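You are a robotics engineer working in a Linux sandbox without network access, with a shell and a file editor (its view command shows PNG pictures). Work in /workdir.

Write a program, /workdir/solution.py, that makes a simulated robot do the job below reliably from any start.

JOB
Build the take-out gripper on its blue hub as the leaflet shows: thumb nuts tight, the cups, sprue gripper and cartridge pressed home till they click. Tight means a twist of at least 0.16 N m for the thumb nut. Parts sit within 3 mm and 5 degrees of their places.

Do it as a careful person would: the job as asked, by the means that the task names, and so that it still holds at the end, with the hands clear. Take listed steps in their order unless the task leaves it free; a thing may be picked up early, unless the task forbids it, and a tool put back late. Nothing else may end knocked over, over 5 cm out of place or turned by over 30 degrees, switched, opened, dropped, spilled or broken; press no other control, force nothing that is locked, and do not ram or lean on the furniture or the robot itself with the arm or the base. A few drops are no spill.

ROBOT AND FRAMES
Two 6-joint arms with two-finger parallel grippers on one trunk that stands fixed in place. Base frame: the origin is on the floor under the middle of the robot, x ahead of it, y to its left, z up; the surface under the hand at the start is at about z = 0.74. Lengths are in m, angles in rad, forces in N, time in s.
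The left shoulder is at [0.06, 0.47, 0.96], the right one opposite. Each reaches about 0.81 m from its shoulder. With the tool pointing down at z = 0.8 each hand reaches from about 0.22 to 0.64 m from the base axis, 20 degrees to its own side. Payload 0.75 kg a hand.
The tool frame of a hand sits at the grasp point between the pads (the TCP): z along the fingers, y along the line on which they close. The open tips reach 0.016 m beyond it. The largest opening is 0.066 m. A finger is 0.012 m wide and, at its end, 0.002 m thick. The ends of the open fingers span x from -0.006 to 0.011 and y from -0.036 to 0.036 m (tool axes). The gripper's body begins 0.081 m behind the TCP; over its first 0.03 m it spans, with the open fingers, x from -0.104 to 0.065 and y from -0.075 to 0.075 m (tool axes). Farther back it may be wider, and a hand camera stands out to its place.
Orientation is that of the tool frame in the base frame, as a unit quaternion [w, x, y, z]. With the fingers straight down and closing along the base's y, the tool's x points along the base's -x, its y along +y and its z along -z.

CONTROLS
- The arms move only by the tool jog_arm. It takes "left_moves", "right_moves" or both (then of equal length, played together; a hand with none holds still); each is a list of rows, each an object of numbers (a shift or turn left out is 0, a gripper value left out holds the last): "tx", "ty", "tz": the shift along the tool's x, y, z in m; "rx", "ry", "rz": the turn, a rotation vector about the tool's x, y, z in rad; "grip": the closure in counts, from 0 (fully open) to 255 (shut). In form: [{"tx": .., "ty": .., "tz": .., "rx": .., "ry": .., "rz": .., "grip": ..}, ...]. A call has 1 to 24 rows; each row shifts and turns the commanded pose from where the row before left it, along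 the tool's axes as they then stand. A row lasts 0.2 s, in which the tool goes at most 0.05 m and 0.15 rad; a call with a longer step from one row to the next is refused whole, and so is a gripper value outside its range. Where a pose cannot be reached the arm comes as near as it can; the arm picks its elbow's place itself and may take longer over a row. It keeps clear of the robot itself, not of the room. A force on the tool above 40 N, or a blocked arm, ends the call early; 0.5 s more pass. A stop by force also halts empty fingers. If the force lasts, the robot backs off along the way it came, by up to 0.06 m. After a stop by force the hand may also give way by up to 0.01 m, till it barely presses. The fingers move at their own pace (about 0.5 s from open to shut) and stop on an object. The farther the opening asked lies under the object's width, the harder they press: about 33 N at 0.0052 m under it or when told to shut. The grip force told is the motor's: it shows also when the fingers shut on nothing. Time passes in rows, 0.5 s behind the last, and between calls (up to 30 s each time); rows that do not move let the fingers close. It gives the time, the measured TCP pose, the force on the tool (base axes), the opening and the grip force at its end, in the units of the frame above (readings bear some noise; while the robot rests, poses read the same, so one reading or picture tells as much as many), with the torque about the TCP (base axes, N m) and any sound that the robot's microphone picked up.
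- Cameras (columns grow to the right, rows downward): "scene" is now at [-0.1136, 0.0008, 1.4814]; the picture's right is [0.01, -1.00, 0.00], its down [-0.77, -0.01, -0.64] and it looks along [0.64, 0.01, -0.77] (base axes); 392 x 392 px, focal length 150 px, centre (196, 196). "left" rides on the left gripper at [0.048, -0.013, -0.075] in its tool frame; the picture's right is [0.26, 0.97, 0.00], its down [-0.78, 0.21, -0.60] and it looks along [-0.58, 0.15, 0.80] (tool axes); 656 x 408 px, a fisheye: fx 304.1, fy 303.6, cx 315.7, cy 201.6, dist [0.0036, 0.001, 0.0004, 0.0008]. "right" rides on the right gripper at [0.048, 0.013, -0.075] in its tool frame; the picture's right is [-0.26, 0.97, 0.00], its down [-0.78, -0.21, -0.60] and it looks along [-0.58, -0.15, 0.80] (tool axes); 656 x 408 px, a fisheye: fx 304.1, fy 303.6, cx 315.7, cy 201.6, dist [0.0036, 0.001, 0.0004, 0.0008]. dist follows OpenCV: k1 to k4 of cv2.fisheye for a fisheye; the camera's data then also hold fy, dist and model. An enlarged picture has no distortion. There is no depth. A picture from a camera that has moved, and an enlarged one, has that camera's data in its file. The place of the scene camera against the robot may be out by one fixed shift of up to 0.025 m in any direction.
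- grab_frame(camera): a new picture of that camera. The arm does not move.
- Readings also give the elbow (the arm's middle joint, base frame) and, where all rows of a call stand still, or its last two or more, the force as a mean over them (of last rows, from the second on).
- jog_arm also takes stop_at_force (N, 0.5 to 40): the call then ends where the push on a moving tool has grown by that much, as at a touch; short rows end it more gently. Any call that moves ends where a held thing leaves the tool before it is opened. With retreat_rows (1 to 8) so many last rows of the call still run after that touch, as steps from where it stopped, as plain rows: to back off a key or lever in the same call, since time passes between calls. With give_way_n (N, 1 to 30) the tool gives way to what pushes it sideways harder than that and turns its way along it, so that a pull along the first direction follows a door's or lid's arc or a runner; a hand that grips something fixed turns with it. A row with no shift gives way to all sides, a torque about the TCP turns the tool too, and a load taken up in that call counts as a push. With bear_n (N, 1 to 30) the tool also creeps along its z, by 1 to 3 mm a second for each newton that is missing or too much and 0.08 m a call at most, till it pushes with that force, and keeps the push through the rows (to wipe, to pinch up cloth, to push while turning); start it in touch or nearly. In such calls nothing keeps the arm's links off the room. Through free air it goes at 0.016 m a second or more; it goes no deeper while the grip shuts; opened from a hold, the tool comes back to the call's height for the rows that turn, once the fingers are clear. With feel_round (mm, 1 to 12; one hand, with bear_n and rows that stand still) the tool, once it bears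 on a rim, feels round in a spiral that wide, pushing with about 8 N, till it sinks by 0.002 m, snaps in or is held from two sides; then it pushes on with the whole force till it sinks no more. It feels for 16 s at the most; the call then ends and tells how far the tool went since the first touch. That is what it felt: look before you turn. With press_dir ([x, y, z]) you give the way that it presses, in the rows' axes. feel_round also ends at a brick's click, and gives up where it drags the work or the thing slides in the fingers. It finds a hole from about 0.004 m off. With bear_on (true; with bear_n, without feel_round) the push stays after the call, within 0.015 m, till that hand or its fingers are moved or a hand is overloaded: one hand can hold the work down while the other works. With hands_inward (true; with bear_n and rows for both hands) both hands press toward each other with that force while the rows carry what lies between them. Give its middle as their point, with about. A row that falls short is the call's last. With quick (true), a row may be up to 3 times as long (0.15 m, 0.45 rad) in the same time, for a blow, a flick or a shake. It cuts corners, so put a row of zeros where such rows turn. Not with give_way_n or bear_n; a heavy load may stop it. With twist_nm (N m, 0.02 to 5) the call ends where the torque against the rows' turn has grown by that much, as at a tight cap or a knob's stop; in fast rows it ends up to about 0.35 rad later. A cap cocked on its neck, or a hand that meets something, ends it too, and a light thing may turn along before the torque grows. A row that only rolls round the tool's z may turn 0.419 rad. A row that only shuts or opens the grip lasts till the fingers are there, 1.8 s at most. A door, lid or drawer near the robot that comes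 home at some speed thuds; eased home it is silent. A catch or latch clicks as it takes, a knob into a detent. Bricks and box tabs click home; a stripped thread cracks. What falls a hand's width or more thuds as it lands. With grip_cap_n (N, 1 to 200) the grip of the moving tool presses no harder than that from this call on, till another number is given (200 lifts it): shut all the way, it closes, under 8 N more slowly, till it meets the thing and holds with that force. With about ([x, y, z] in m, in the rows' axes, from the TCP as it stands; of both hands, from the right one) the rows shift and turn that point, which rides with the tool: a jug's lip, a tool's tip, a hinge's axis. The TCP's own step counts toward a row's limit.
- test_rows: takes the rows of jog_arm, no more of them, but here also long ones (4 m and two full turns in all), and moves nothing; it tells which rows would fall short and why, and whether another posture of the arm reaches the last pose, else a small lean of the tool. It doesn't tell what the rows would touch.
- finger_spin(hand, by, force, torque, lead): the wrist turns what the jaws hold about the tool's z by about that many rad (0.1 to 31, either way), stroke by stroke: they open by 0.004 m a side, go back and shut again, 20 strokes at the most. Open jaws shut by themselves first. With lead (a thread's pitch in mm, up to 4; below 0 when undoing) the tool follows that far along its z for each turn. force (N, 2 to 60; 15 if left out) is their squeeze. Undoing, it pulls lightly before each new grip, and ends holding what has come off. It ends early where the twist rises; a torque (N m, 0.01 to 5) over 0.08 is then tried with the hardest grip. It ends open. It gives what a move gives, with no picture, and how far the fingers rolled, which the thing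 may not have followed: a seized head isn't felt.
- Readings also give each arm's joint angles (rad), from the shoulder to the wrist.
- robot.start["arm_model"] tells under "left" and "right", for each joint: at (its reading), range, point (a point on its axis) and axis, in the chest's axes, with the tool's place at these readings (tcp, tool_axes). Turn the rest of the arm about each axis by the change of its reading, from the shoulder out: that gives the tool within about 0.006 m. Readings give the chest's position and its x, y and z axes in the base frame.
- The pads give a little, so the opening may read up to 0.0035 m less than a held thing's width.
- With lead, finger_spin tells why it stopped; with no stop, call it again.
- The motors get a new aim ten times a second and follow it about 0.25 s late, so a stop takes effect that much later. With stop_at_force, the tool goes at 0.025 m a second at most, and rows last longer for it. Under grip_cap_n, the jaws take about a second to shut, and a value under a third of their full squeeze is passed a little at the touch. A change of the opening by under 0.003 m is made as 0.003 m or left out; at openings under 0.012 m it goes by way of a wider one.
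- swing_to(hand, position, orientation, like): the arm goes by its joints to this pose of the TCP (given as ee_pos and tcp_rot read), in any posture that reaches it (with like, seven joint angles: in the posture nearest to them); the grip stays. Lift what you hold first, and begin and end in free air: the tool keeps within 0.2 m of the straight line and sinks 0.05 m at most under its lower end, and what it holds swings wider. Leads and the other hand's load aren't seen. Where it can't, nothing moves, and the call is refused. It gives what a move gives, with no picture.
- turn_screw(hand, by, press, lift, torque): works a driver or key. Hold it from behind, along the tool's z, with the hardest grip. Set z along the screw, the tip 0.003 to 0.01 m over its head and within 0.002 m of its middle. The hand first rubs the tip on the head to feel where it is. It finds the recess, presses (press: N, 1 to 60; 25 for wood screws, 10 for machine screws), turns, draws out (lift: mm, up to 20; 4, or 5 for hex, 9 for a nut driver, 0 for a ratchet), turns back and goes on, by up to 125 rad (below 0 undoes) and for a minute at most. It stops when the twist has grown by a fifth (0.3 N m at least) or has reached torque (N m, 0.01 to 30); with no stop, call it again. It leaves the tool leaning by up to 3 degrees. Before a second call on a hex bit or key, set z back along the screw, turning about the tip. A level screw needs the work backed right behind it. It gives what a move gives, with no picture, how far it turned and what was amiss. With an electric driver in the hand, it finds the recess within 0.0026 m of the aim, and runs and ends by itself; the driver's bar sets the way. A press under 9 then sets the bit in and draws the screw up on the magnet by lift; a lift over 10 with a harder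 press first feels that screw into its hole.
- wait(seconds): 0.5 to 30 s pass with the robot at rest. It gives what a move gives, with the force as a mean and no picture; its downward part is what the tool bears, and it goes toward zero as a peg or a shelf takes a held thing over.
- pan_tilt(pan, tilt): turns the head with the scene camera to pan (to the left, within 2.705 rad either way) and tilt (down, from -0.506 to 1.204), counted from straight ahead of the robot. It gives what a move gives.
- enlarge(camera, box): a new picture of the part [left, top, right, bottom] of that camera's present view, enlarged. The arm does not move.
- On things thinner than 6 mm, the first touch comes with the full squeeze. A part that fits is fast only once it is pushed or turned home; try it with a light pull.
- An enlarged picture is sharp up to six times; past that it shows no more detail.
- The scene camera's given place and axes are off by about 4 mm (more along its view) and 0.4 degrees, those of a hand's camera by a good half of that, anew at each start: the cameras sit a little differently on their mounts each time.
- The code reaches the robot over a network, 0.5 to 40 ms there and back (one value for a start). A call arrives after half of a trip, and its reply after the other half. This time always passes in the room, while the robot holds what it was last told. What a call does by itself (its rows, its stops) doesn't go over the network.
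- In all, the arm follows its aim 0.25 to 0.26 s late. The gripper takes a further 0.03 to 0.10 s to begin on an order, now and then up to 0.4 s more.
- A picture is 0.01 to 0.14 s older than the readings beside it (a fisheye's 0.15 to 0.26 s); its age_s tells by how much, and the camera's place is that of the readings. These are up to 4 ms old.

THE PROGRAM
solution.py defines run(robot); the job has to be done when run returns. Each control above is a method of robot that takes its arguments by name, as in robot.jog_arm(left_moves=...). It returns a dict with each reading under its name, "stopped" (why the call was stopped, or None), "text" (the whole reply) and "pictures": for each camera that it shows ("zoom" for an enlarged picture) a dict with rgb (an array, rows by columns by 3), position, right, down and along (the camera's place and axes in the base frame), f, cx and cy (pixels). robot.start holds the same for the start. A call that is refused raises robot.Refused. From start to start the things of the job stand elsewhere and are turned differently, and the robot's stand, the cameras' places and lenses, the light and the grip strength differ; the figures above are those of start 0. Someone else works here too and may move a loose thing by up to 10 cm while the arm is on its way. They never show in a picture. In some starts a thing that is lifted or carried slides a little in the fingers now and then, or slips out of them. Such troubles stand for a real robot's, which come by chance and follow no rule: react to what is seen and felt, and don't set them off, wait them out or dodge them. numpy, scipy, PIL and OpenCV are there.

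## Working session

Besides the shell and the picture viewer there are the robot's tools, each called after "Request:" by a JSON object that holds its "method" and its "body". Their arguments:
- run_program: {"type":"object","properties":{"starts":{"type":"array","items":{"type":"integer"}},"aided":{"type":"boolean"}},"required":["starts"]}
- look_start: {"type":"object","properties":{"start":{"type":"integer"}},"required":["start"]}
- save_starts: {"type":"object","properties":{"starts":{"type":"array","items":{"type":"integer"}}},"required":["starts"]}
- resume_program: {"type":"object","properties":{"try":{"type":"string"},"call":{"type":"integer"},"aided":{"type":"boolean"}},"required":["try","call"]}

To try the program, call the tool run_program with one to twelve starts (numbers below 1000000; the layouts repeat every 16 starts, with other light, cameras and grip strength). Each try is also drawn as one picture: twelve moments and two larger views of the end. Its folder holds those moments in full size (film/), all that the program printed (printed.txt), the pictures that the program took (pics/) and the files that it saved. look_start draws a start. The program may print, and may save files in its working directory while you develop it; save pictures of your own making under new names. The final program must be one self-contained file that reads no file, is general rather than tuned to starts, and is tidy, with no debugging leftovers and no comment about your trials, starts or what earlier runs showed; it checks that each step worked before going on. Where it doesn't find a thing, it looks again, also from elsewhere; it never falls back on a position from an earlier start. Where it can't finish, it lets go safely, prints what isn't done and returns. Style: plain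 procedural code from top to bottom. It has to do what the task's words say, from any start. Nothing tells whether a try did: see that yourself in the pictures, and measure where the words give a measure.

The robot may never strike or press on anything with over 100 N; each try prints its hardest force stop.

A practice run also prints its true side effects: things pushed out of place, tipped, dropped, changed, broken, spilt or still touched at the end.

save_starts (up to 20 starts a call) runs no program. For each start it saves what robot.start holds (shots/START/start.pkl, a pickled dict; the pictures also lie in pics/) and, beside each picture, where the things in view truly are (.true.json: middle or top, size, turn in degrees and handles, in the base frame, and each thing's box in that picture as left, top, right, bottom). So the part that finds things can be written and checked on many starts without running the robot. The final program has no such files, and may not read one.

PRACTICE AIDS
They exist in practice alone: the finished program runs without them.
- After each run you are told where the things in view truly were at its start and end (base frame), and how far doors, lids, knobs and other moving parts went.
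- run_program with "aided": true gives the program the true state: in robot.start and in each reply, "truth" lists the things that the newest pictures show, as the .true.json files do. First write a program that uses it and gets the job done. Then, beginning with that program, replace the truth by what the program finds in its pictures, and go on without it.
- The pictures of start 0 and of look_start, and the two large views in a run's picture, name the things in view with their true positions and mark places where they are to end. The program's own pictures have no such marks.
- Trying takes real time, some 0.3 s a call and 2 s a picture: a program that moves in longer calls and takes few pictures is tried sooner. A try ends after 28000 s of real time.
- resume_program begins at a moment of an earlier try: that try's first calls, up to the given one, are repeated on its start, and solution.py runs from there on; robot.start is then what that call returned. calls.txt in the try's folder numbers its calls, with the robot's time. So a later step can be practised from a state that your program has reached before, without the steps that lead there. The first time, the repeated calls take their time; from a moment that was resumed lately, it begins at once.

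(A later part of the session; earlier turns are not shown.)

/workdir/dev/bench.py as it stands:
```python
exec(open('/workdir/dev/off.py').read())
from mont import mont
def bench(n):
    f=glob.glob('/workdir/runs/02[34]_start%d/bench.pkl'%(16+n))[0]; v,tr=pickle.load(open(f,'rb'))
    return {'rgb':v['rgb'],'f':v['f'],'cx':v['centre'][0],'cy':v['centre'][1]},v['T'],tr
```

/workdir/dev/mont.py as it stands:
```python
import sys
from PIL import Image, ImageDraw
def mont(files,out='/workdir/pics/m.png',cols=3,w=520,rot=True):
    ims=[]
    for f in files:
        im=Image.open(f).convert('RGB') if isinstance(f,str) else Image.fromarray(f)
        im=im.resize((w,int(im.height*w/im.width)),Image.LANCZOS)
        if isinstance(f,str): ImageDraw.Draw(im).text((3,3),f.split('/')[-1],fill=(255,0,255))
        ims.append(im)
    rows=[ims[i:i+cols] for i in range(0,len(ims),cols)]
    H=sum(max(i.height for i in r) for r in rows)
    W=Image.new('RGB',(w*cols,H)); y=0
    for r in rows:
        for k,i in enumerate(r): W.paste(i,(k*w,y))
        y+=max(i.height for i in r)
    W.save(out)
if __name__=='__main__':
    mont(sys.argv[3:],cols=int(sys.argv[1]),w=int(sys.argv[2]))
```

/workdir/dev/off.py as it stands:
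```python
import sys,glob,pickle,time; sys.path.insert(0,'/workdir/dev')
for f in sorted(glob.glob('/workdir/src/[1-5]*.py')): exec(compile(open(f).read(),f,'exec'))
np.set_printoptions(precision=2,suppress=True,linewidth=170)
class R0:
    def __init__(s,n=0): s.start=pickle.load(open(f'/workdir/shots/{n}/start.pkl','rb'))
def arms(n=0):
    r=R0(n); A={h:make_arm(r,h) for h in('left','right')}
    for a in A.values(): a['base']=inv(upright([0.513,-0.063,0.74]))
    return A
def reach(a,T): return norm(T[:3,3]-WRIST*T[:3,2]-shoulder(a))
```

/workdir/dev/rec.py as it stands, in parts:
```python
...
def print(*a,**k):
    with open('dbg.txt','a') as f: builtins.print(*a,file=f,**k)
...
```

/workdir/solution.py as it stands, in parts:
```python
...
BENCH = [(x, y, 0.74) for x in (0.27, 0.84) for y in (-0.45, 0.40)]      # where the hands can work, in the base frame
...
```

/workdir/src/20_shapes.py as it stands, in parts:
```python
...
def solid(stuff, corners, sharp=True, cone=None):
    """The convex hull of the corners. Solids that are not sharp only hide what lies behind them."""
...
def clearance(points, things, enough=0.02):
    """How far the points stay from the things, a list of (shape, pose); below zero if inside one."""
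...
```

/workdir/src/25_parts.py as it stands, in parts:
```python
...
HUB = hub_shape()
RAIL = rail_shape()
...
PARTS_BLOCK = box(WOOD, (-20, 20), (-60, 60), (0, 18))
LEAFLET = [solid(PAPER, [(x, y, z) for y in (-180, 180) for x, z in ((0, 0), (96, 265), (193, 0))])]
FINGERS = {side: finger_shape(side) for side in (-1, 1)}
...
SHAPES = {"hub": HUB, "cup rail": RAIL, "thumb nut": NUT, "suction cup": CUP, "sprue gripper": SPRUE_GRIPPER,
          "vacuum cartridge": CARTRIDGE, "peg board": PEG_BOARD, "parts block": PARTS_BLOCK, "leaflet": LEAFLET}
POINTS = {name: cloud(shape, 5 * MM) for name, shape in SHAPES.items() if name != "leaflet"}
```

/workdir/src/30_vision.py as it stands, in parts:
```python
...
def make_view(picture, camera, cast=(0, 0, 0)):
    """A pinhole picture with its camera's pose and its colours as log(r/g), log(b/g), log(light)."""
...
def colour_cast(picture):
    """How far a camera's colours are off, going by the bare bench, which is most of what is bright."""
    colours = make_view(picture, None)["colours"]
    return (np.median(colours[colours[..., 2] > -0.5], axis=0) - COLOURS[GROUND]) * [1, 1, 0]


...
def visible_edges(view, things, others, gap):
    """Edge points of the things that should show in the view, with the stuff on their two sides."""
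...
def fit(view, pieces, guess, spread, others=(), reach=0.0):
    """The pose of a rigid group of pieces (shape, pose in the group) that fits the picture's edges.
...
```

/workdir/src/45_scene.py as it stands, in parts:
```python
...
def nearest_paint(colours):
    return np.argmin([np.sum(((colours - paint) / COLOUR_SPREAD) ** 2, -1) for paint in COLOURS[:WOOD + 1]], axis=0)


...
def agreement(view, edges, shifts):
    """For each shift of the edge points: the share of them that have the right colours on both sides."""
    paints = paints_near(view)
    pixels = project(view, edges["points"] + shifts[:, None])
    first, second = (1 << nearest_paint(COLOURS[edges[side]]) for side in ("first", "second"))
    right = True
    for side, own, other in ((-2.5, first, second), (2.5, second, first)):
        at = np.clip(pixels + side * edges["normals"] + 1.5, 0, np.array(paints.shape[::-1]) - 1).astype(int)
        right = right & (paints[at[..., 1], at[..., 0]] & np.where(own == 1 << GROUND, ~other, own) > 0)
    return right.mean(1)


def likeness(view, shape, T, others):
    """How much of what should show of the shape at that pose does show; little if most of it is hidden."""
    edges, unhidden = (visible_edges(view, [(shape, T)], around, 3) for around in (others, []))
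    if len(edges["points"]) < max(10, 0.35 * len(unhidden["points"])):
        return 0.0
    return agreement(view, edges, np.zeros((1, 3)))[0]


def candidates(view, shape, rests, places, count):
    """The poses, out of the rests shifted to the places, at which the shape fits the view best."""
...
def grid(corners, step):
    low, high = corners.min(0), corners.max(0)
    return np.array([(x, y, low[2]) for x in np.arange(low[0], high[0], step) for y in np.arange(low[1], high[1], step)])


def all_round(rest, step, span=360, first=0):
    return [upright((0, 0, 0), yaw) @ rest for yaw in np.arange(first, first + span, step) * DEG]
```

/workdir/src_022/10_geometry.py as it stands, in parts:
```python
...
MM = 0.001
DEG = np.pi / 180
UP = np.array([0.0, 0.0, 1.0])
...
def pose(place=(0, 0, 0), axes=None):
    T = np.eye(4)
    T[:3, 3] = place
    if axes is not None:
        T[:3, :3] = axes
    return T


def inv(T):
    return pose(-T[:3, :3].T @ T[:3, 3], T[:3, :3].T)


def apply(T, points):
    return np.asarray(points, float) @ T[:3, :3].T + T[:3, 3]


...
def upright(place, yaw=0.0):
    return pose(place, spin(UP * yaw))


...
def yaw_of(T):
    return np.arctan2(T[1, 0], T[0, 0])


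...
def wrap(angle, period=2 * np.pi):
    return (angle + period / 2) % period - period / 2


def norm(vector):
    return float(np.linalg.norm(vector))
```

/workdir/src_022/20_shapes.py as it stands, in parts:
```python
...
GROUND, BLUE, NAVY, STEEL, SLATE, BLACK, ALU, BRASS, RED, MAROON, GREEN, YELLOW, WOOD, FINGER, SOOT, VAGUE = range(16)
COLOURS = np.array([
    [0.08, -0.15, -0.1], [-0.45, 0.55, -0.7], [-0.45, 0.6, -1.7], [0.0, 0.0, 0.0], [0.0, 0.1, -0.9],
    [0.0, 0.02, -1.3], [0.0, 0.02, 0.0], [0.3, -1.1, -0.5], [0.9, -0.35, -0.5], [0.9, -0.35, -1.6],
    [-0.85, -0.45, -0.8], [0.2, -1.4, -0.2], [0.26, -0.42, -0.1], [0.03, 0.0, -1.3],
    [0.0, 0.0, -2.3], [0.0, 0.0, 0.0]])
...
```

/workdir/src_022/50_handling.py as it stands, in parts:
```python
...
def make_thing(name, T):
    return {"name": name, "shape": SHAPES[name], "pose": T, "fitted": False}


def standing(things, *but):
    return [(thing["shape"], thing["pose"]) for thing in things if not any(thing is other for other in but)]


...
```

View /workdir/pics/m.png

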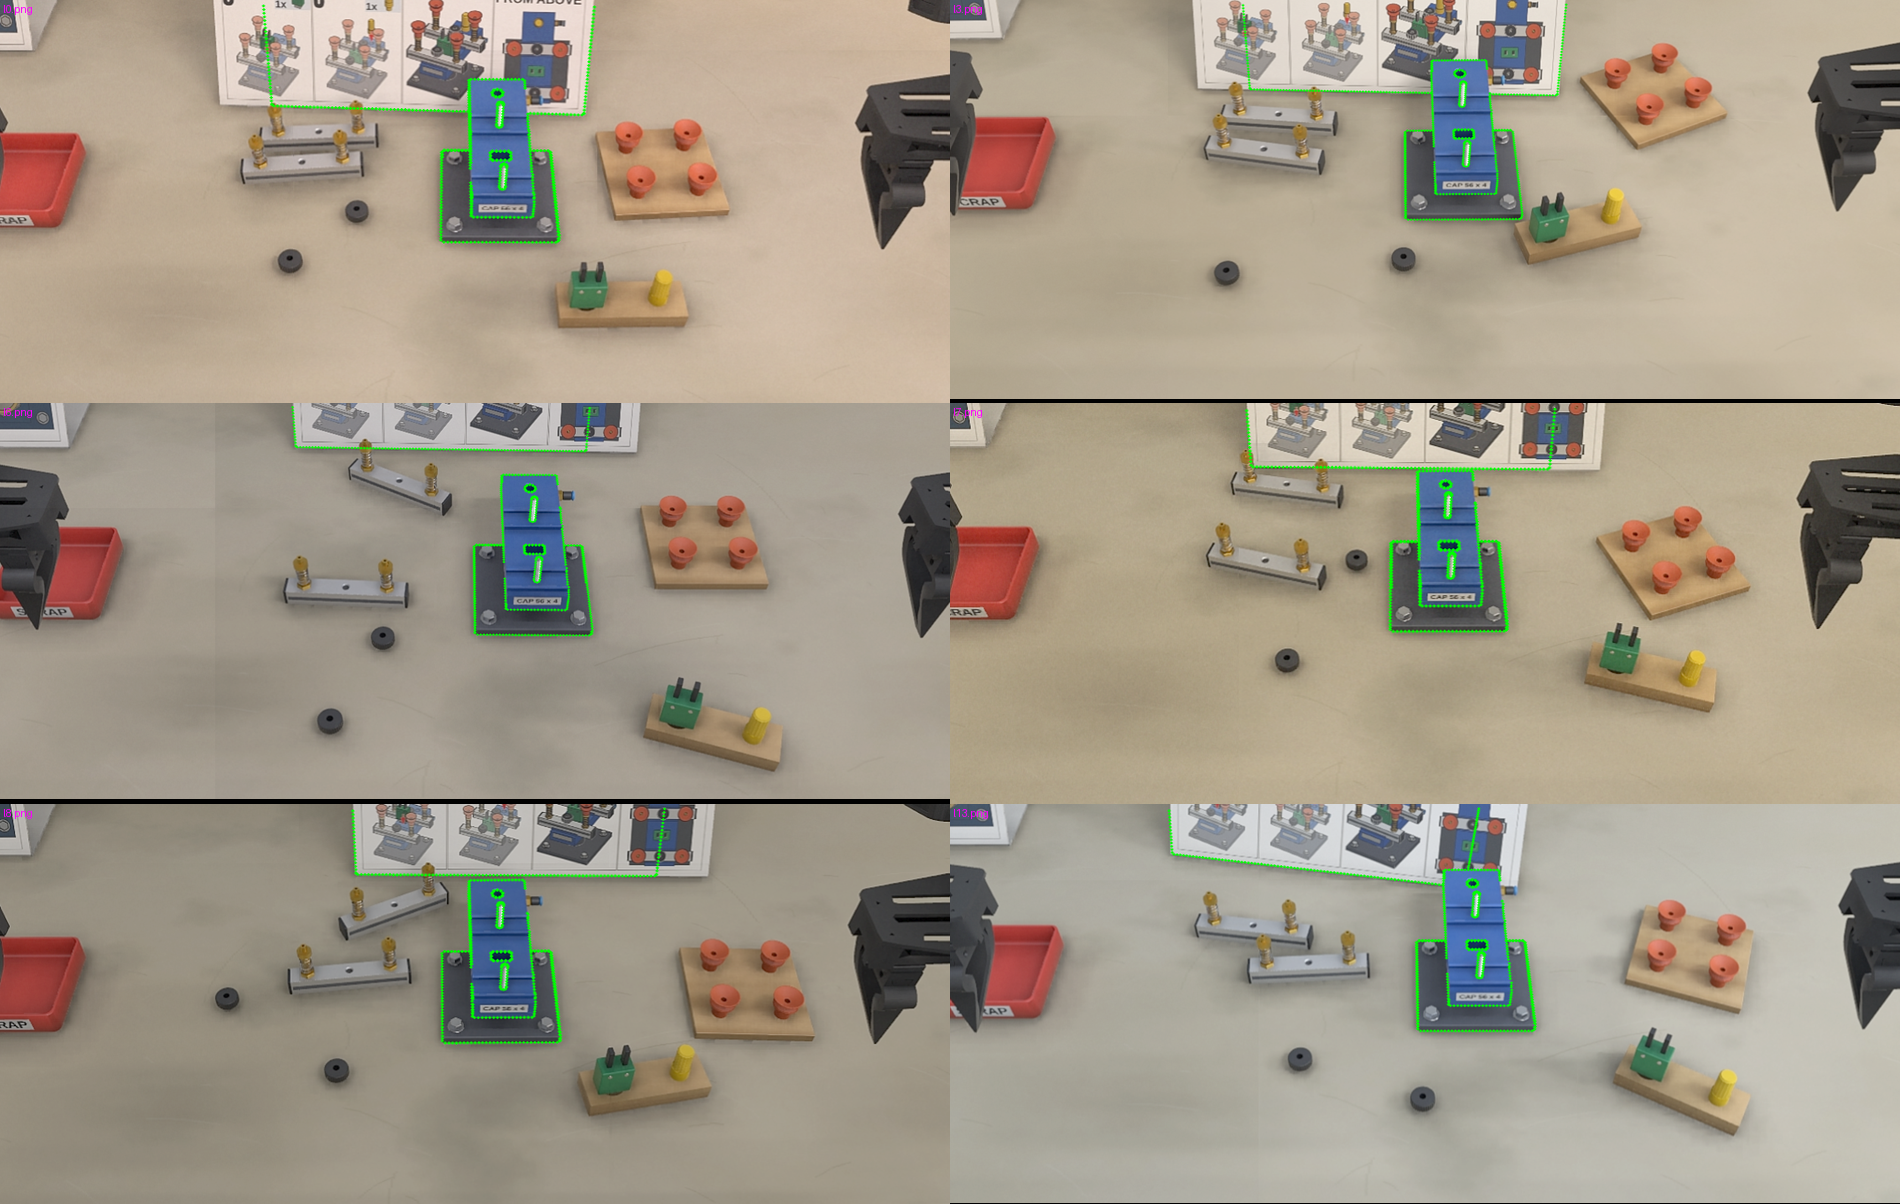

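```bash
cd /workdir; sed -i 's/for y in (-180, 180) for x, z/for y in (-210, 210) for x, z/' src/25_parts.py
cat > src/52_survey.py <<'EOF'


# ---------------------------------------------------------------- finding the things

# For each thing: how many there are, and the ways in which it may stand.
KINDS = {"leaflet": (1, all_round(np.eye(4), 2, 40, -20)),
         "peg board": (1, all_round(np.eye(4), 4, 90)),
         "parts block": (1, all_round(np.eye(4), 4, 180, -90)),
         "cup rail": (2, all_round(np.eye(4), 4, 180, -90)),
         "thumb nut": (2, [np.eye(4)]),
         "suction cup": (4, [pose(UP * 0.010)]),
         "sprue gripper": (1, all_round(pose(UP * 0.018), 10, 180, -90)),
         "vacuum cartridge": (1, [pose(UP * 0.018)])}


def named(things, name):
    return [thing for thing in things if thing["name"] == name]


def spot(view, places, things, hands):
    """Add to the things those that are missing from them and show in the view at one of the places."""
    for name, (count, rests) in KINDS.items():
        shape, missing = SHAPES[name], count - len(named(things, name))
        guesses = candidates(view, shape, rests, places, 6 + 3 * missing) if missing else []
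        rated = []
        for T in guesses:
            if likeness(view, shape, T, standing(things) + hands) > 0.35:
                spread = [5 * MM, 5 * MM, 0.1 * MM, 0.1 * DEG, 0.1 * DEG, 5 * DEG]
                T = fit(view, [(shape, np.eye(4))], T, spread, standing(things) + hands, 4 * MM)[0]
                rated.append((likeness(view, shape, T, standing(things) + hands), T))
        print("  ", name, [round(float(r[0]), 2) for r in sorted(rated, key=lambda pair: -pair[0])])
        for score, T in sorted(rated, key=lambda pair: -pair[0]):
            apart = clearance(apply(T, POINTS[name]), standing(things)) > -4 * MM
            if score > 0.62 and apart and len(named(things, name)) < count:
                things.append(make_thing(name, T))
EOF
sed -i 's/^POINTS = .*/POINTS = {name: cloud(shape, (20 if name == "leaflet" else 5) * MM) for name, shape in SHAPES.items()}/' src/25_parts.py
cat > dev/t24.py <<'EOF'
exec(open('/workdir/dev/bench.py').read())
def drawv(view,things):
    im=(255*(view['rgb']/255)**0.7).astype(np.uint8)
    for k,th in enumerate(things):
        e=visible_edges(view,[th],things[:k]+things[k+1:],4)
        for p in e['pixels']: cv2.circle(im,tuple(int(v) for v in np.round(p*8)),8,(0,255,0),-1,cv2.LINE_AA,3)
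    return im
ims=[]
for n in range(int(sys.argv[1]),16,2):
    p,T,tr=bench(n); t0=time.time(); v=make_view(p,T,colour_cast(p)); P=grid(BENCH,0.003)
    c=candidates(v,HUB,all_round(np.eye(4),3,60,-30),P,1)
    H,s,C=fit(v,[(HUB,np.eye(4))],c[0],[0.01,0.01,0.012,0.4*DEG,0.4*DEG,3*DEG],reach=0.006)
    v['T']=inv(H)@T; P=grid(apply(inv(H),BENCH)*[1,1,0],0.003); things=[make_thing('hub',np.eye(4))]
    spot(v,P,things,[])
    out=[]
    for t in tr:
        c=[(th['pose'][:2,3]-np.array(t['centre'][:2])+[0.515,-0.065],th) for th in named(things,t['name'])]
        if t['name'] in KINDS:
            if not c: out.append('MISSING '+t['name']); continue
            d,th=min(c,key=lambda x:norm(x[0])); out.append('%s %.0f,%.0f%s'%(t['name'][:5],*(d*1000),' %.0f°'%(wrap(yaw_of(th['pose'])-(t['yaw']+90)*DEG,np.pi/2)/DEG) if t['name'][:3] in('cup','spr','peg','par') else ''))
    print(n,'%.1fs'%(time.time()-t0),' | '.join(out))
    cv2.imwrite('/tmp/l%d.png'%n,drawv(v,standing(things))[...,::-1])
EOF
python3 dev/t24.py 0 > /tmp/o0 & python3 dev/t24.py 1 > /tmp/o1; wait; head -27 /tmp/o0; grep -h '^[0-9]' /tmp/o0 /tmp/o1
```

```text
   leaflet [0.93, 0.93, 0.67, 0.55, 0.54, 0.54, 0.54, 0.52, 0.52]
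   peg board [0.86, 0.52, 0.49, 0.47, 0.45, 0.44, 0.43]
   parts block [0.87, 0.75, 0.73, 0.51, 0.49, 0.0]
   cup rail [0.53, 0.48]
   thumb nut [1.0, 1.0, 0.84]
   suction cup [1.0, 1.0, 1.0, 1.0, 1.0]
   sprue gripper [0.91, 0.56, 0.4]
   vacuum cartridge [0.99, 0.84]
0 14.4s MISSING cup rail | MISSING cup rail | thumb 0,-0 | sucti 0,0 | sucti -1,0 | thumb 0,-1 | sucti -0,0 | sucti -1,1 | MISSING sprue gripper | MISSING vacuum cartridge | parts -0,0 -0° | peg b 0,1 -0°
   leaflet [1.0, 0.8, 0.79, 0.79, 0.78, 0.77, 0.75, 0.73, 0.72]
   peg board [0.85, 0.51, 0.46, 0.45, 0.45, 0.4]
   parts block [0.82, 0.75, 0.69, 0.63, 0.57, 0.55, 0.49, 0.48, 0.46]
   cup rail [0.51, 0.51, 0.41, 0.34]
   thumb nut [1.0, 1.0, 1.0, 0.68, 0.0, 0.0]
   suction cup [1.0, 1.0, 1.0, 1.0, 0.99, 0.5]
   sprue gripper [0.97, 0.77]
   vacuum cartridge [1.0, 0.67, 0.56]
2 13.9s MISSING cup rail | MISSING cup rail | thumb 0,0 | sucti -0,-0 | sucti -1,-0 | thumb -1,-0 | sucti -0,1 | sucti -64,-0 | MISSING sprue gripper | MISSING vacuum cartridge | parts -1,0 0° | peg b 0,0 -0°
   leaflet [0.98, 0.69, 0.69, 0.69, 0.69, 0.67, 0.67, 0.65, 0.61]
   peg board [0.82, 0.46, 0.42, 0.41, 0.4, 0.4, 0.38]
   parts block [0.87, 0.8, 0.54, 0.51, 0.49, 0.47, 0.46, 0.41]
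   cup rail [0.51, 0.49]
   thumb nut [1.0, 1.0, 0.83]
   suction cup [1.0, 1.0, 1.0, 0.99]
   sprue gripper [0.98, 0.48]
   vacuum cartridge [1.0, 0.61]
4 13.2s MISSING cup rail | MISSING cup rail | thumb -1,-0 | sucti 0,0 | sucti 0,0 | thumb -0,0 | sucti 1,0 | sucti 1,0 | MISSING sprue gripper | MISSING vacuum cartridge | parts 0,0 0° | peg b 1,0 0°
0 14.4s MISSING cup rail | MISSING cup rail | thumb 0,-0 | sucti 0,0 | sucti -1,0 | thumb 0,-1 | sucti -0,0 | sucti -1,1 | MISSING sprue gripper | MISSING vacuum cartridge | parts -0,0 -0° | peg b 0,1 -0°
2 13.9s MISSING cup rail | MISSING cup rail | thumb 0,0 | sucti -0,-0 | sucti -1,-0 | thumb -1,-0 | sucti -0,1 | sucti -64,-0 | MISSING sprue gripper | MISSING vacuum cartridge | parts -1,0 0° | peg b 0,0 -0°
4 13.2s MISSING cup rail | MISSING cup rail | thumb -1,-0 | sucti 0,0 | sucti 0,0 | thumb -0,0 | sucti 1,0 | sucti 1,0 | MISSING sprue gripper | MISSING vacuum cartridge | parts 0,0 0° | peg b 1,0 0°
6 14.1s MISSING cup rail | MISSING cup rail | thumb 0,-0 | sucti -0,0 | sucti 0,0 | thumb -0,-0 | sucti -0,1 | sucti 0,0 | MISSING sprue gripper | MISSING vacuum cartridge | parts 0,0 -0° | peg b 0,1 0°
8 12.7s MISSING cup rail | MISSING cup rail | thumb -0,0 | sucti -0,-0 | sucti -0,0 | thumb -0,0 | sucti 0,1 | sucti -0,1 | MISSING sprue gripper | MISSING vacuum cartridge | parts 0,0 0° | peg b -0,0 0°
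10 13.1s MISSING cup rail | MISSING cup rail | thumb -0,-0 | sucti 0,-1 | sucti 1,0 | thumb -0,0 | sucti 1,-0 | sucti 1,-1 | MISSING sprue gripper | MISSING vacuum cartridge | parts 0,-0 -0° | peg b 1,-0 -0°
12 13.0s MISSING cup rail | MISSING cup rail | thumb 0,0 | sucti 62,-16 | sucti 62,-16 | thumb -0,-0 | sucti 0,0 | sucti 0,0 | sprue -1,-0 -1° | vacuu -0,-0 | parts 164,-75 -23° | peg b 1,0 -0°
14 15.2s MISSING cup rail | MISSING cup rail | thumb -1,-1 | sucti 1,0 | sucti 0,0 | thumb 0,0 | sucti -61,-19 | sucti 1,-0 | MISSING sprue gripper | MISSING vacuum cartridge | parts 1,-0 -0° | peg b 1,-0 -0°
1 15.9s MISSING cup rail | MISSING cup rail | thumb -0,0 | sucti 64,5 | sucti 63,5 | thumb 1,0 | sucti -0,-0 | sucti -1,0 | sprue -1,-0 1° | vacuu -0,0 | parts 137,2 -14° | peg b 0,1 0°
3 14.6s MISSING cup rail | MISSING cup rail | thumb -0,-0 | sucti 0,-0 | sucti 1,-1 | thumb -1,0 | sucti -58,-26 | sucti 1,-1 | MISSING sprue gripper | MISSING vacuum cartridge | parts -0,-0 0°
5 13.5s cup r 89,-107 24° | cup r -1,0 0° | thumb 0,-1 | sucti 59,-24 | sucti 59,-24 | thumb 0,-0 | sucti -0,1 | sucti -0,1 | sprue 0,0 2° | vacuu 0,-0 | parts 136,13 -41° | peg b 0,0 -0°
7 13.9s MISSING cup rail | MISSING cup rail | thumb -0,-1 | sucti 0,0 | sucti -0,1 | thumb -0,-0 | sucti -0,1 | sucti -0,1 | MISSING sprue gripper | MISSING vacuum cartridge | parts 1,-0 0° | peg b 0,1 -0°
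9 13.7s MISSING cup rail | MISSING cup rail | thumb 0,-0 | sucti -0,1 | sucti 0,0 | thumb -0,-1 | sucti 0,-0 | sucti 0,1 | MISSING sprue gripper | MISSING vacuum cartridge | parts 0,-0 0° | peg b 1,1 0°
11 13.2s MISSING cup rail | MISSING cup rail | thumb -0,-1 | sucti -0,-0 | sucti -0,0 | thumb -0,-1 | sucti 0,-0 | sucti 1,0 | MISSING sprue gripper | MISSING vacuum cartridge | parts 0,-0 -0° | peg b 1,1 1°
13 15.3s MISSING cup rail | MISSING cup rail | thumb -0,-1 | sucti 60,-23 | sucti 60,-23 | thumb 0,0 | sucti 0,-1 | sucti 0,-1 | sprue -1,1 1° | vacuu -1,0 | parts 138,-34 10° | peg b 0,-1 -0°
15 14.1s MISSING cup rail | MISSING cup rail | thumb -0,0 | sucti 62,-16 | sucti 62,-15 | thumb 0,-0 | sucti 0,0 | sucti 0,1 | sprue -0,0 1° | vacuu -0,0 | parts 125,-55 39° | peg b 0,0 0°
```

```bash
cd /workdir; cat > dev/t25.py <<'EOF'
exec(open('/workdir/dev/bench.py').read())
PAL=np.array([[200,190,160],[0,80,255],[255,255,255],[0,0,0],[200,150,0],[255,0,0],[0,200,0],[255,255,0],[255,150,80]],np.uint8)
ims=[]
for n in (1,4,7):
    p,T,tr=bench(n); v=make_view(p,T,colour_cast(p)); P=grid(BENCH,0.003)
    c=candidates(v,HUB,all_round(np.eye(4),3,60,-30),P,1)
    H,s,C=fit(v,[(HUB,np.eye(4))],c[0],[0.01,0.01,0.012,0.4*DEG,0.4*DEG,3*DEG],reach=0.006); v['T']=inv(H)@T
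    t=[t for t in tr if t['name']=='cup rail'][0]; R=upright([t['centre'][0]-.515,t['centre'][1]+.065,0],(t['yaw']+90)*DEG)
    e=visible_edges(v,[(RAIL,R)],[],3); c=e['pixels'].mean(0).astype(int); S=5
    for im in (v['rgb'].astype(np.uint8),PAL[nearest_paint(v['colours'])]):
        im=cv2.resize(im[c[1]-50:c[1]+50,c[0]-90:c[0]+90],None,fx=S,fy=S,interpolation=cv2.INTER_NEAREST)
        for k in range(len(e['pixels'])):
            ok=agreement(v,{a:b[k:k+1] for a,b in e.items()},np.zeros((1,3)))[0]
            cv2.circle(im,tuple(int(x) for x in (e['pixels'][k]-c+[90.5,50.5])*S),2,(0,255,0) if ok else (255,0,255),-1)
        ims.append('/tmp/r%d.png'%len(ims)); cv2.imwrite(ims[-1],im[...,::-1])
import os; os.system('python3 dev/mont.py 2 800 '+' '.join(ims))
EOF
python3 dev/t25.py
```

```text
(no output)
```

View /workdir/pics/m.png

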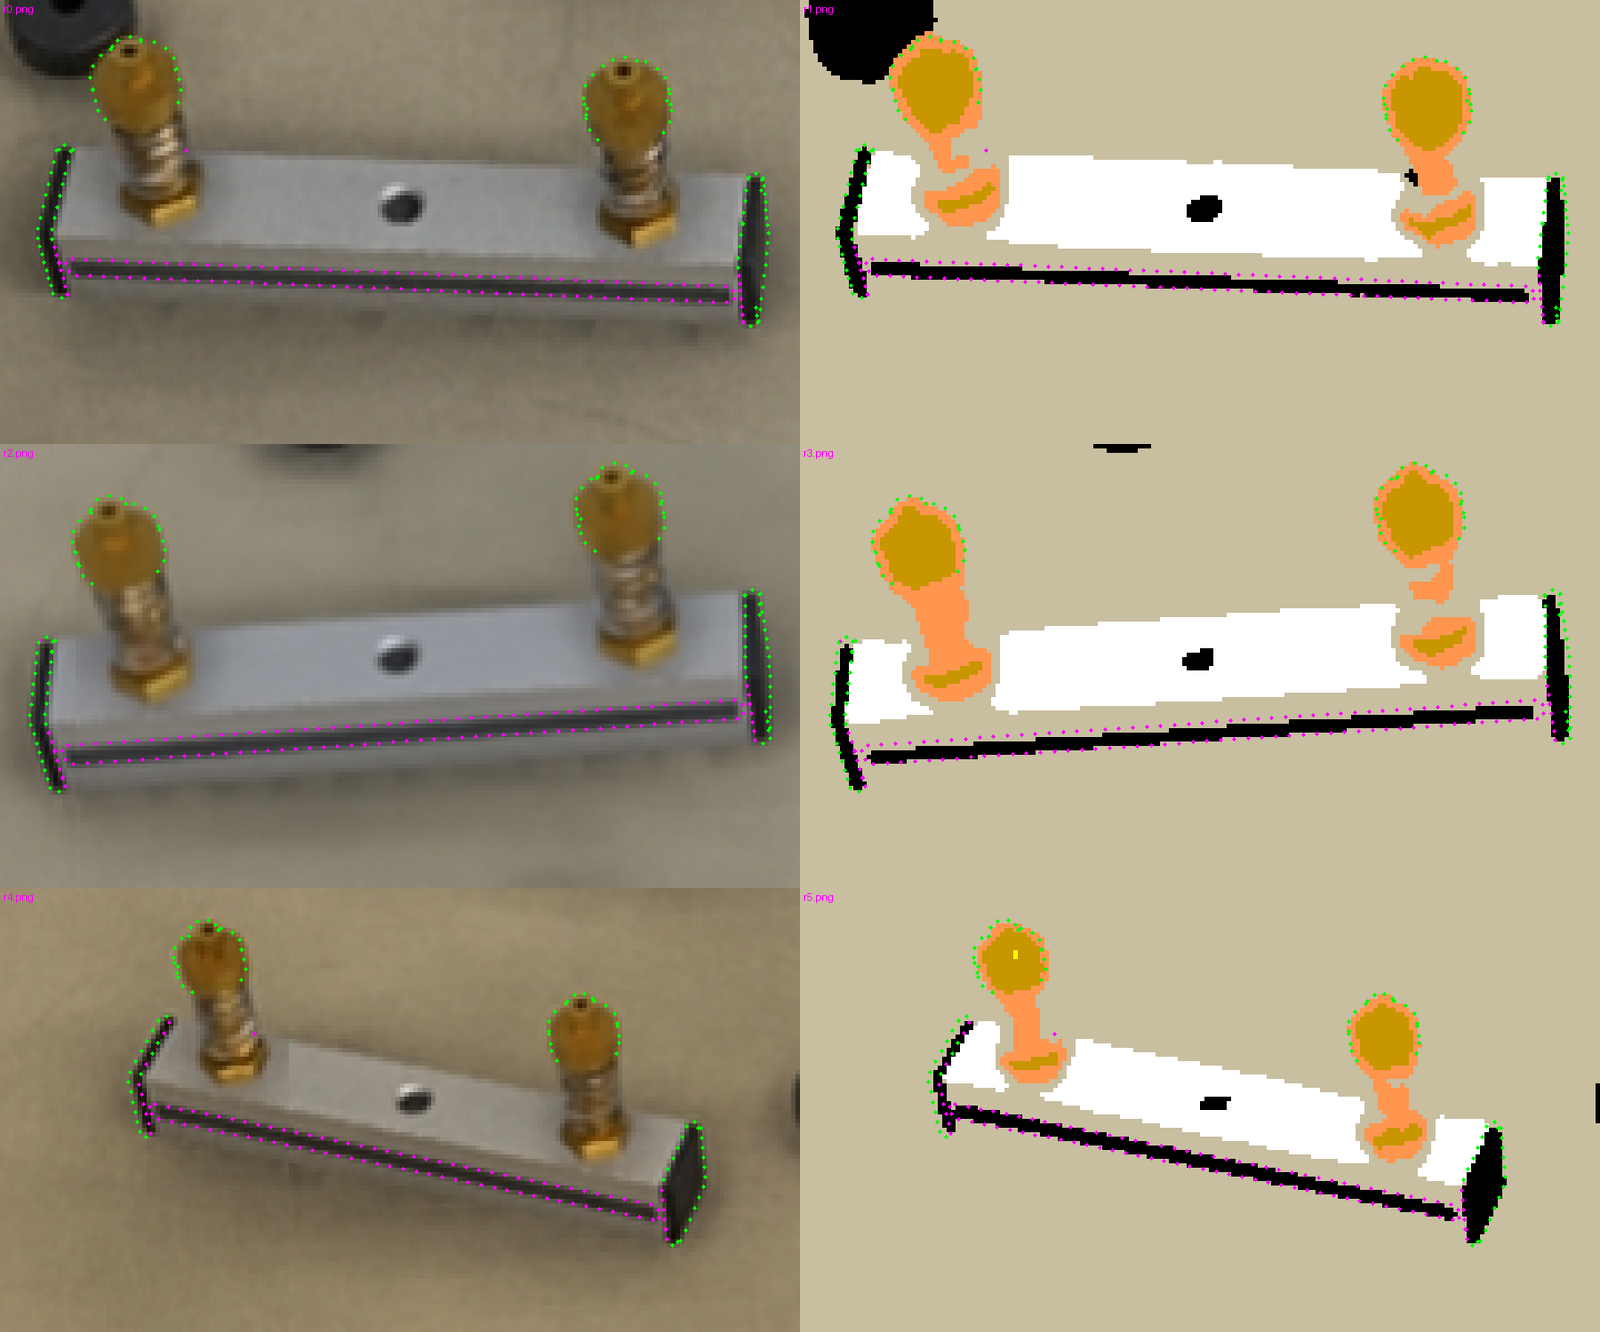

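```bash
cd /workdir; python3 - <<'EOF'
def sub(f,a,b):
    s=open(f).read(); assert s.count(a)==1,(f,a,s.count(a)); open(f,'w').write(s.replace(a,b))
sub('src/45_scene.py','''    first, second = (1 << nearest_paint(COLOURS[edges[side]]) for side in ("first", "second"))
    right = True
    for side, own, other in ((-2.5, first, second), (2.5, second, first)):
        at = np.clip(pixels + side * edges["normals"] + 1.5, 0, np.array(paints.shape[::-1]) - 1).astype(int)
        right = right & (paints[at[..., 1], at[..., 0]] & np.where(own == 1 << GROUND, ~other, own) > 0)
''','''    bit, right = 1 << nearest_paint(COLOURS), True
    for side, own, other in ((-2.5, edges["first"], edges["second"]), (2.5, edges["second"], edges["first"])):
        at = np.clip(pixels + side * edges["normals"] + 1.5, 0, np.array(paints.shape[::-1]) - 1).astype(int)
        allowed = np.where(np.isin(own, (GROUND, ALU)), ~bit[other], bit[own])     # bare metal mirrors anything
        right = right & (paints[at[..., 1], at[..., 0]] & allowed > 0)
''')
sub('src/52_survey.py','''            apart = clearance(apply(T, POINTS[name]), standing(things)) > -4 * MM
''','''            apart = clearance(apply(T, [solid["middle"] for solid in shape if solid["sharp"]]), standing(things)) > 0
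''')
EOF
python3 dev/t24.py 0 > /tmp/o0 & python3 dev/t24.py 1 > /tmp/o1; wait; cat /tmp/o0 /tmp/o1 | grep -v '^[0-9]' | sort | cut -c1-60 | awk '{k=$1" "$2; if(k!=p)printf "\n"; p=k; printf "%s ",$0}' | sed 's/   [a-z ]* \[/ [/2g'; echo; grep -h '^[0-9]' /tmp/o0 /tmp/o1
```

```text
   cup rail [0.97, 0.82] [0.97, 0.97, 0.25] [0.97, 0.97, 0.46, 0.41, 0.4] [0.98, 0.85, 0.5] [0.98, 0.9, 0.48] [0.98, 0.96, 0.29, 0.12] [0.98, 0.96, 0.78, 0.43, 0.0] [0.98, 0.97, 0.41] [0.98, 0.97] [0.98, 0.98, 0.39, 0.37] [0.99, 0.93, 0.34] [0.99, 0.98, 0.37, 0.37] [0.99, 0.98] [0.99, 0.99, 0.97, 0.39, 0.27] [0.99, 0.99] [1.0, 0.99] 
   leaflet [0.93, 0.93, 0.67, 0.55, 0.54, 0.54, 0.54, 0.52,  
   leaflet [0.95, 0.57, 0.57, 0.57, 0.57, 0.56, 0.56, 0.55, [0.95, 0.7, 0.68, 0.68, 0.66, 0.65, 0.64, 0.64, 0 
   leaflet [0.97, 0.67, 0.67, 0.66, 0.65, 0.65, 0.65, 0.64, [0.97, 0.74, 0.72, 0.72, 0.7, 0.69, 0.67, 0.66, 0 
   leaflet [0.98, 0.69, 0.69, 0.69, 0.69, 0.67, 0.67, 0.65,  
   leaflet [1.0, 0.57, 0.57, 0.57, 0.56, 0.56, 0.56, 0.56, 0 [1.0, 0.62, 0.62, 0.61, 0.61, 0.59, 0.58, 0.58, 0 [1.0, 0.69, 0.69, 0.69, 0.67, 0.67, 0.66, 0.65, 0 [1.0, 0.69, 0.69, 0.69, 0.69, 0.68, 0.68, 0.67, 0 [1.0, 0.7, 0.68, 0.65, 0.63, 0.61, 0.6, 0.6, 0.6] [1.0, 0.7, 0.69, 0.69, 0.68, 0.65, 0.65, 0.64, 0. [1.0, 0.75, 0.74, 0.74, 0.73, 0.71, 0.7, 0.7, 0.6 [1.0, 0.8, 0.79, 0.79, 0.78, 0.77, 0.75, 0.73, 0. [1.0, 1.0, 0.65, 0.64, 0.62, 0.61, 0.6, 0.59, 0.5 [1.0, 1.0, 1.0, 0.61, 0.61, 0.6, 0.6, 0.59, 0.56] 
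   parts block [0.81, 0.76, 0.74, 0.65, 0.59, 0.53, 0.5, 0.4 [0.82, 0.75, 0.69, 0.63, 0.57, 0.55, 0.49, 0. [0.84, 0.75, 0.7, 0.49, 0.47, 0.47, 0.46, 0.0 [0.84, 0.78, 0.78, 0.52, 0.47, 0.47, 0.45, 0. [0.84, 0.81, 0.8, 0.53, 0.5, 0.49, 0.0] [0.86, 0.74, 0.5, 0.47, 0.47] [0.86, 0.82, 0.68, 0.51, 0.5, 0.49, 0.0] [0.87, 0.75, 0.73, 0.51, 0.49, 0.0] [0.87, 0.76, 0.52, 0.48, 0.46, 0.4, 0.0, 0.0, [0.87, 0.79, 0.78, 0.64, 0.53, 0.48, 0.45, 0. [0.87, 0.8, 0.54, 0.51, 0.49, 0.47, 0.46, 0.4 [0.88, 0.79, 0.78, 0.56, 0.49, 0.46, 0.4, 0.3 [1.0, 0.81, 0.81, 0.76, 0.76, 0.53, 0.53] [1.0, 0.81, 0.81, 0.79, 0.79, 0.54, 0.53, 0.0 [1.0, 0.86, 0.78, 0.77, 0.5, 0.46] [1.0, 0.87, 0.82, 0.8, 0.5, 0.49, 0.49] 
   peg board [0.81, 0.42, 0.41, 0.4, 0.4, 0.4, 0.4, 0.39] [0.81, 0.46, 0.44, 0.44, 0.42, 0.41, 0.39, 0.39 [0.82, 0.46, 0.42, 0.41, 0.4, 0.4, 0.38] [0.82, 0.82, 0.82, 0.49, 0.46, 0.43, 0.42, 0.42 [0.83, 0.48, 0.45, 0.43, 0.41, 0.36, 0.35] [0.84, 0.51, 0.47, 0.45, 0.41, 0.4, 0.36, 0.35] [0.85, 0.51, 0.46, 0.45, 0.45, 0.4] [0.86, 0.52, 0.49, 0.47, 0.45, 0.44, 0.43] [0.86, 0.86, 0.53, 0.46, 0.45, 0.42, 0.4, 0.39, [0.87, 0.51, 0.49, 0.45, 0.43, 0.4, 0.37, 0.36, [0.89, 0.53, 0.48, 0.48, 0.47, 0.45, 0.4, 0.36, [0.89, 0.53, 0.51, 0.47, 0.43, 0.42, 0.41, 0.4, [0.89, 0.55, 0.49, 0.47, 0.47, 0.44, 0.4, 0.36, [0.9, 0.51, 0.5, 0.46, 0.45, 0.41, 0.38, 0.37, [0.92, 0.59, 0.54, 0.53, 0.43, 0.38, 0.38, 0.35 [0.92, 0.59, 0.59, 0.52, 0.48, 0.46, 0.44, 0.4, 
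   sprue gripper [0.88, 0.51] [0.89, 0.52] [0.9, 0.53] [0.91, 0.56, 0.4] [0.93, 0.33] [0.93, 0.42] [0.93] [0.95] [0.96, 0.53] [0.97, 0.55, 0.44] [0.97, 0.77] [0.98, 0.48] [0.98, 0.54, 0.41] [0.99, 0.99] [0.99, 0.99] [0.9] 
   suction cup [1.0, 1.0, 1.0, 0.99] [1.0, 1.0, 1.0, 1.0, 0.98, 0.98] [1.0, 1.0, 1.0, 1.0, 0.98] [1.0, 1.0, 1.0, 1.0, 0.99, 0.5] [1.0, 1.0, 1.0, 1.0, 0.99] [1.0, 1.0, 1.0, 1.0, 1.0, 0.43] [1.0, 1.0, 1.0, 1.0, 1.0, 0.48, 0.39, 0.37] [1.0, 1.0, 1.0, 1.0, 1.0, 1.0] [1.0, 1.0, 1.0, 1.0, 1.0, 1.0] [1.0, 1.0, 1.0, 1.0, 1.0, 1.0] [1.0, 1.0, 1.0, 1.0, 1.0] [1.0, 1.0, 1.0, 1.0, 1.0] [1.0, 1.0, 1.0, 1.0] [1.0, 1.0, 1.0, 1.0] [1.0, 1.0, 1.0, 1.0] [1.0, 1.0, 1.0, 1.0] 
   thumb nut [1.0, 1.0, 0.0] [1.0, 1.0, 0.0] [1.0, 1.0, 0.83] [1.0, 1.0, 0.84] [1.0, 1.0, 0.97, 0.8] [1.0, 1.0, 0.97] [1.0, 1.0, 1.0, 0.68, 0.0, 0.0] [1.0, 1.0, 1.0, 1.0, 0.0] [1.0, 1.0, 1.0, 1.0, 1.0] [1.0, 1.0, 1.0] [1.0, 1.0, 1.0] [1.0, 1.0] [1.0, 1.0] [1.0, 1.0] [1.0, 1.0] [1.0, 1.0] 
   vacuum cartridge [0.93, 0.47] [0.93, 0.65, 0.45] [0.94, 0.46] [0.94, 0.74] [0.94, 0.94, 0.55] [0.96, 0.69] [0.96, 0.9] [0.99, 0.81] [0.99, 0.84] [1.0, 0.57, 0.47] [1.0, 0.61] [1.0, 0.67, 0.56] [1.0, 0.85, 0.43] [1.0, 1.0, 0.53, 0.49] [1.0, 1.0, 0.75, 0.56] [1.0, 1.0, 0.7] 
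0 13.8s cup r 0,-1 -0° | cup r 0,-0 0° | thumb 0,-0 | sucti 0,0 | sucti -1,0 | thumb 0,-1 | sucti -0,0 | sucti -1,1 | sprue -1,0 -1° | vacuu -0,0 | parts -0,0 -0° | peg b 0,1 -0°
2 14.7s cup r -1,0 0° | cup r 0,-1 -0° | thumb 0,0 | sucti -0,-0 | sucti -1,-0 | thumb -1,-0 | sucti -0,1 | sucti 0,1 | sprue -1,0 1° | vacuu -1,0 | parts -1,0 0° | peg b 0,0 -0°
4 14.4s cup r -0,0 0° | cup r -0,1 0° | thumb -1,-0 | sucti 0,0 | sucti 0,0 | thumb -0,0 | sucti 1,0 | sucti 1,0 | sprue -1,0 0° | vacuu -0,1 | parts 0,0 0° | peg b 1,0 0°
6 16.9s cup r -1,-0 -1° | cup r -1,0 -0° | thumb 0,-0 | sucti -0,0 | sucti 0,0 | thumb -0,-0 | sucti -0,1 | sucti 0,0 | sprue -0,-0 -1° | vacuu 0,-0 | parts 0,0 -0° | peg b 0,1 0°
8 14.3s cup r -0,0 0° | cup r 0,-0 0° | thumb -0,0 | sucti -0,-0 | sucti -0,0 | thumb -0,0 | sucti 0,1 | sucti -0,1 | sprue -0,-0 1° | vacuu -1,-0 | parts 0,0 0° | peg b -0,0 0°
10 14.7s cup r -0,-0 -0° | cup r -1,-1 0° | thumb -0,-0 | sucti 0,-1 | sucti 1,0 | thumb -0,0 | sucti 1,-0 | sucti 1,-1 | sprue -0,0 1° | vacuu -0,0 | parts 0,-0 -0° | peg b 1,-0 -0°
12 14.0s cup r 0,0 -0° | cup r 0,-0 0° | thumb 0,0 | sucti 0,0 | sucti 1,0 | thumb -0,-0 | sucti 0,0 | sucti 0,0 | sprue -1,-0 -1° | vacuu -0,-0 | parts -0,0 -0° | peg b 1,0 -0°
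14 14.3s cup r -0,-1 -0° | cup r -1,-1 0° | thumb -1,-1 | sucti 1,0 | sucti 0,0 | thumb 0,0 | sucti 0,-0 | sucti 1,-0 | sprue -1,0 -2° | vacuu -0,1 | parts 1,-0 -0° | peg b 1,-0 -0°
1 14.0s cup r -0,-0 -0° | cup r 0,0 0° | thumb -0,0 | sucti -0,0 | sucti -0,0 | thumb 1,0 | sucti -0,-0 | sucti -1,0 | sprue -1,-0 0° | vacuu -0,0 | parts -0,1 -0° | peg b 0,1 0°
3 14.9s cup r -1,-0 -0° | cup r -0,-0 0° | thumb -0,-0 | sucti 0,-0 | sucti 1,-1 | thumb -1,0 | sucti 1,-0 | sucti 1,-1 | sprue -0,-0 -0° | vacuu 0,0 | parts -0,-0 0°
5 14.1s cup r -0,-1 -0° | cup r -1,0 0° | thumb 0,-1 | sucti 0,1 | sucti 0,1 | thumb 0,-0 | sucti -0,1 | sucti -0,1 | sprue 0,0 2° | vacuu 0,-0 | parts 0,0 0° | peg b 0,0 -0°
7 15.3s cup r -0,-1 -1° | cup r -1,-1 0° | thumb -0,-1 | sucti 0,0 | sucti -0,1 | thumb -0,-0 | sucti -0,1 | sucti -0,1 | sprue -0,1 -1° | vacuu -0,1 | parts 1,-0 0° | peg b 0,1 -0°
9 14.4s cup r -0,-0 -0° | cup r -0,-1 -0° | thumb 0,-0 | sucti -0,1 | sucti 0,0 | thumb -0,-1 | sucti 0,-0 | sucti 0,1 | sprue -1,0 1° | vacuu -0,-0 | parts 0,-0 0° | peg b 1,1 0°
11 14.3s cup r 0,-0 -0° | cup r -1,-1 1° | thumb -0,-1 | sucti -0,-0 | sucti -0,0 | thumb -0,-1 | sucti 0,-0 | sucti 1,0 | sprue -0,0 -1° | vacuu 0,0 | parts 0,-0 -0° | peg b 1,1 1°
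13 14.6s cup r -1,-1 0° | cup r -1,-0 -0° | thumb -0,-1 | sucti 0,-0 | sucti 0,-0 | thumb 0,0 | sucti 0,-1 | sucti 0,-1 | sprue -1,1 1° | vacuu -1,0 | parts -0,-0 0° | peg b 0,-1 -0°
15 13.9s cup r -1,0 -0° | cup r -0,-0 -0° | thumb -0,0 | sucti 0,1 | sucti 0,1 | thumb 0,-0 | sucti 0,0 | sucti 0,1 | sprue -0,0 1° | vacuu -0,0 | parts -0,-0 0° | peg b 0,0 0°
```

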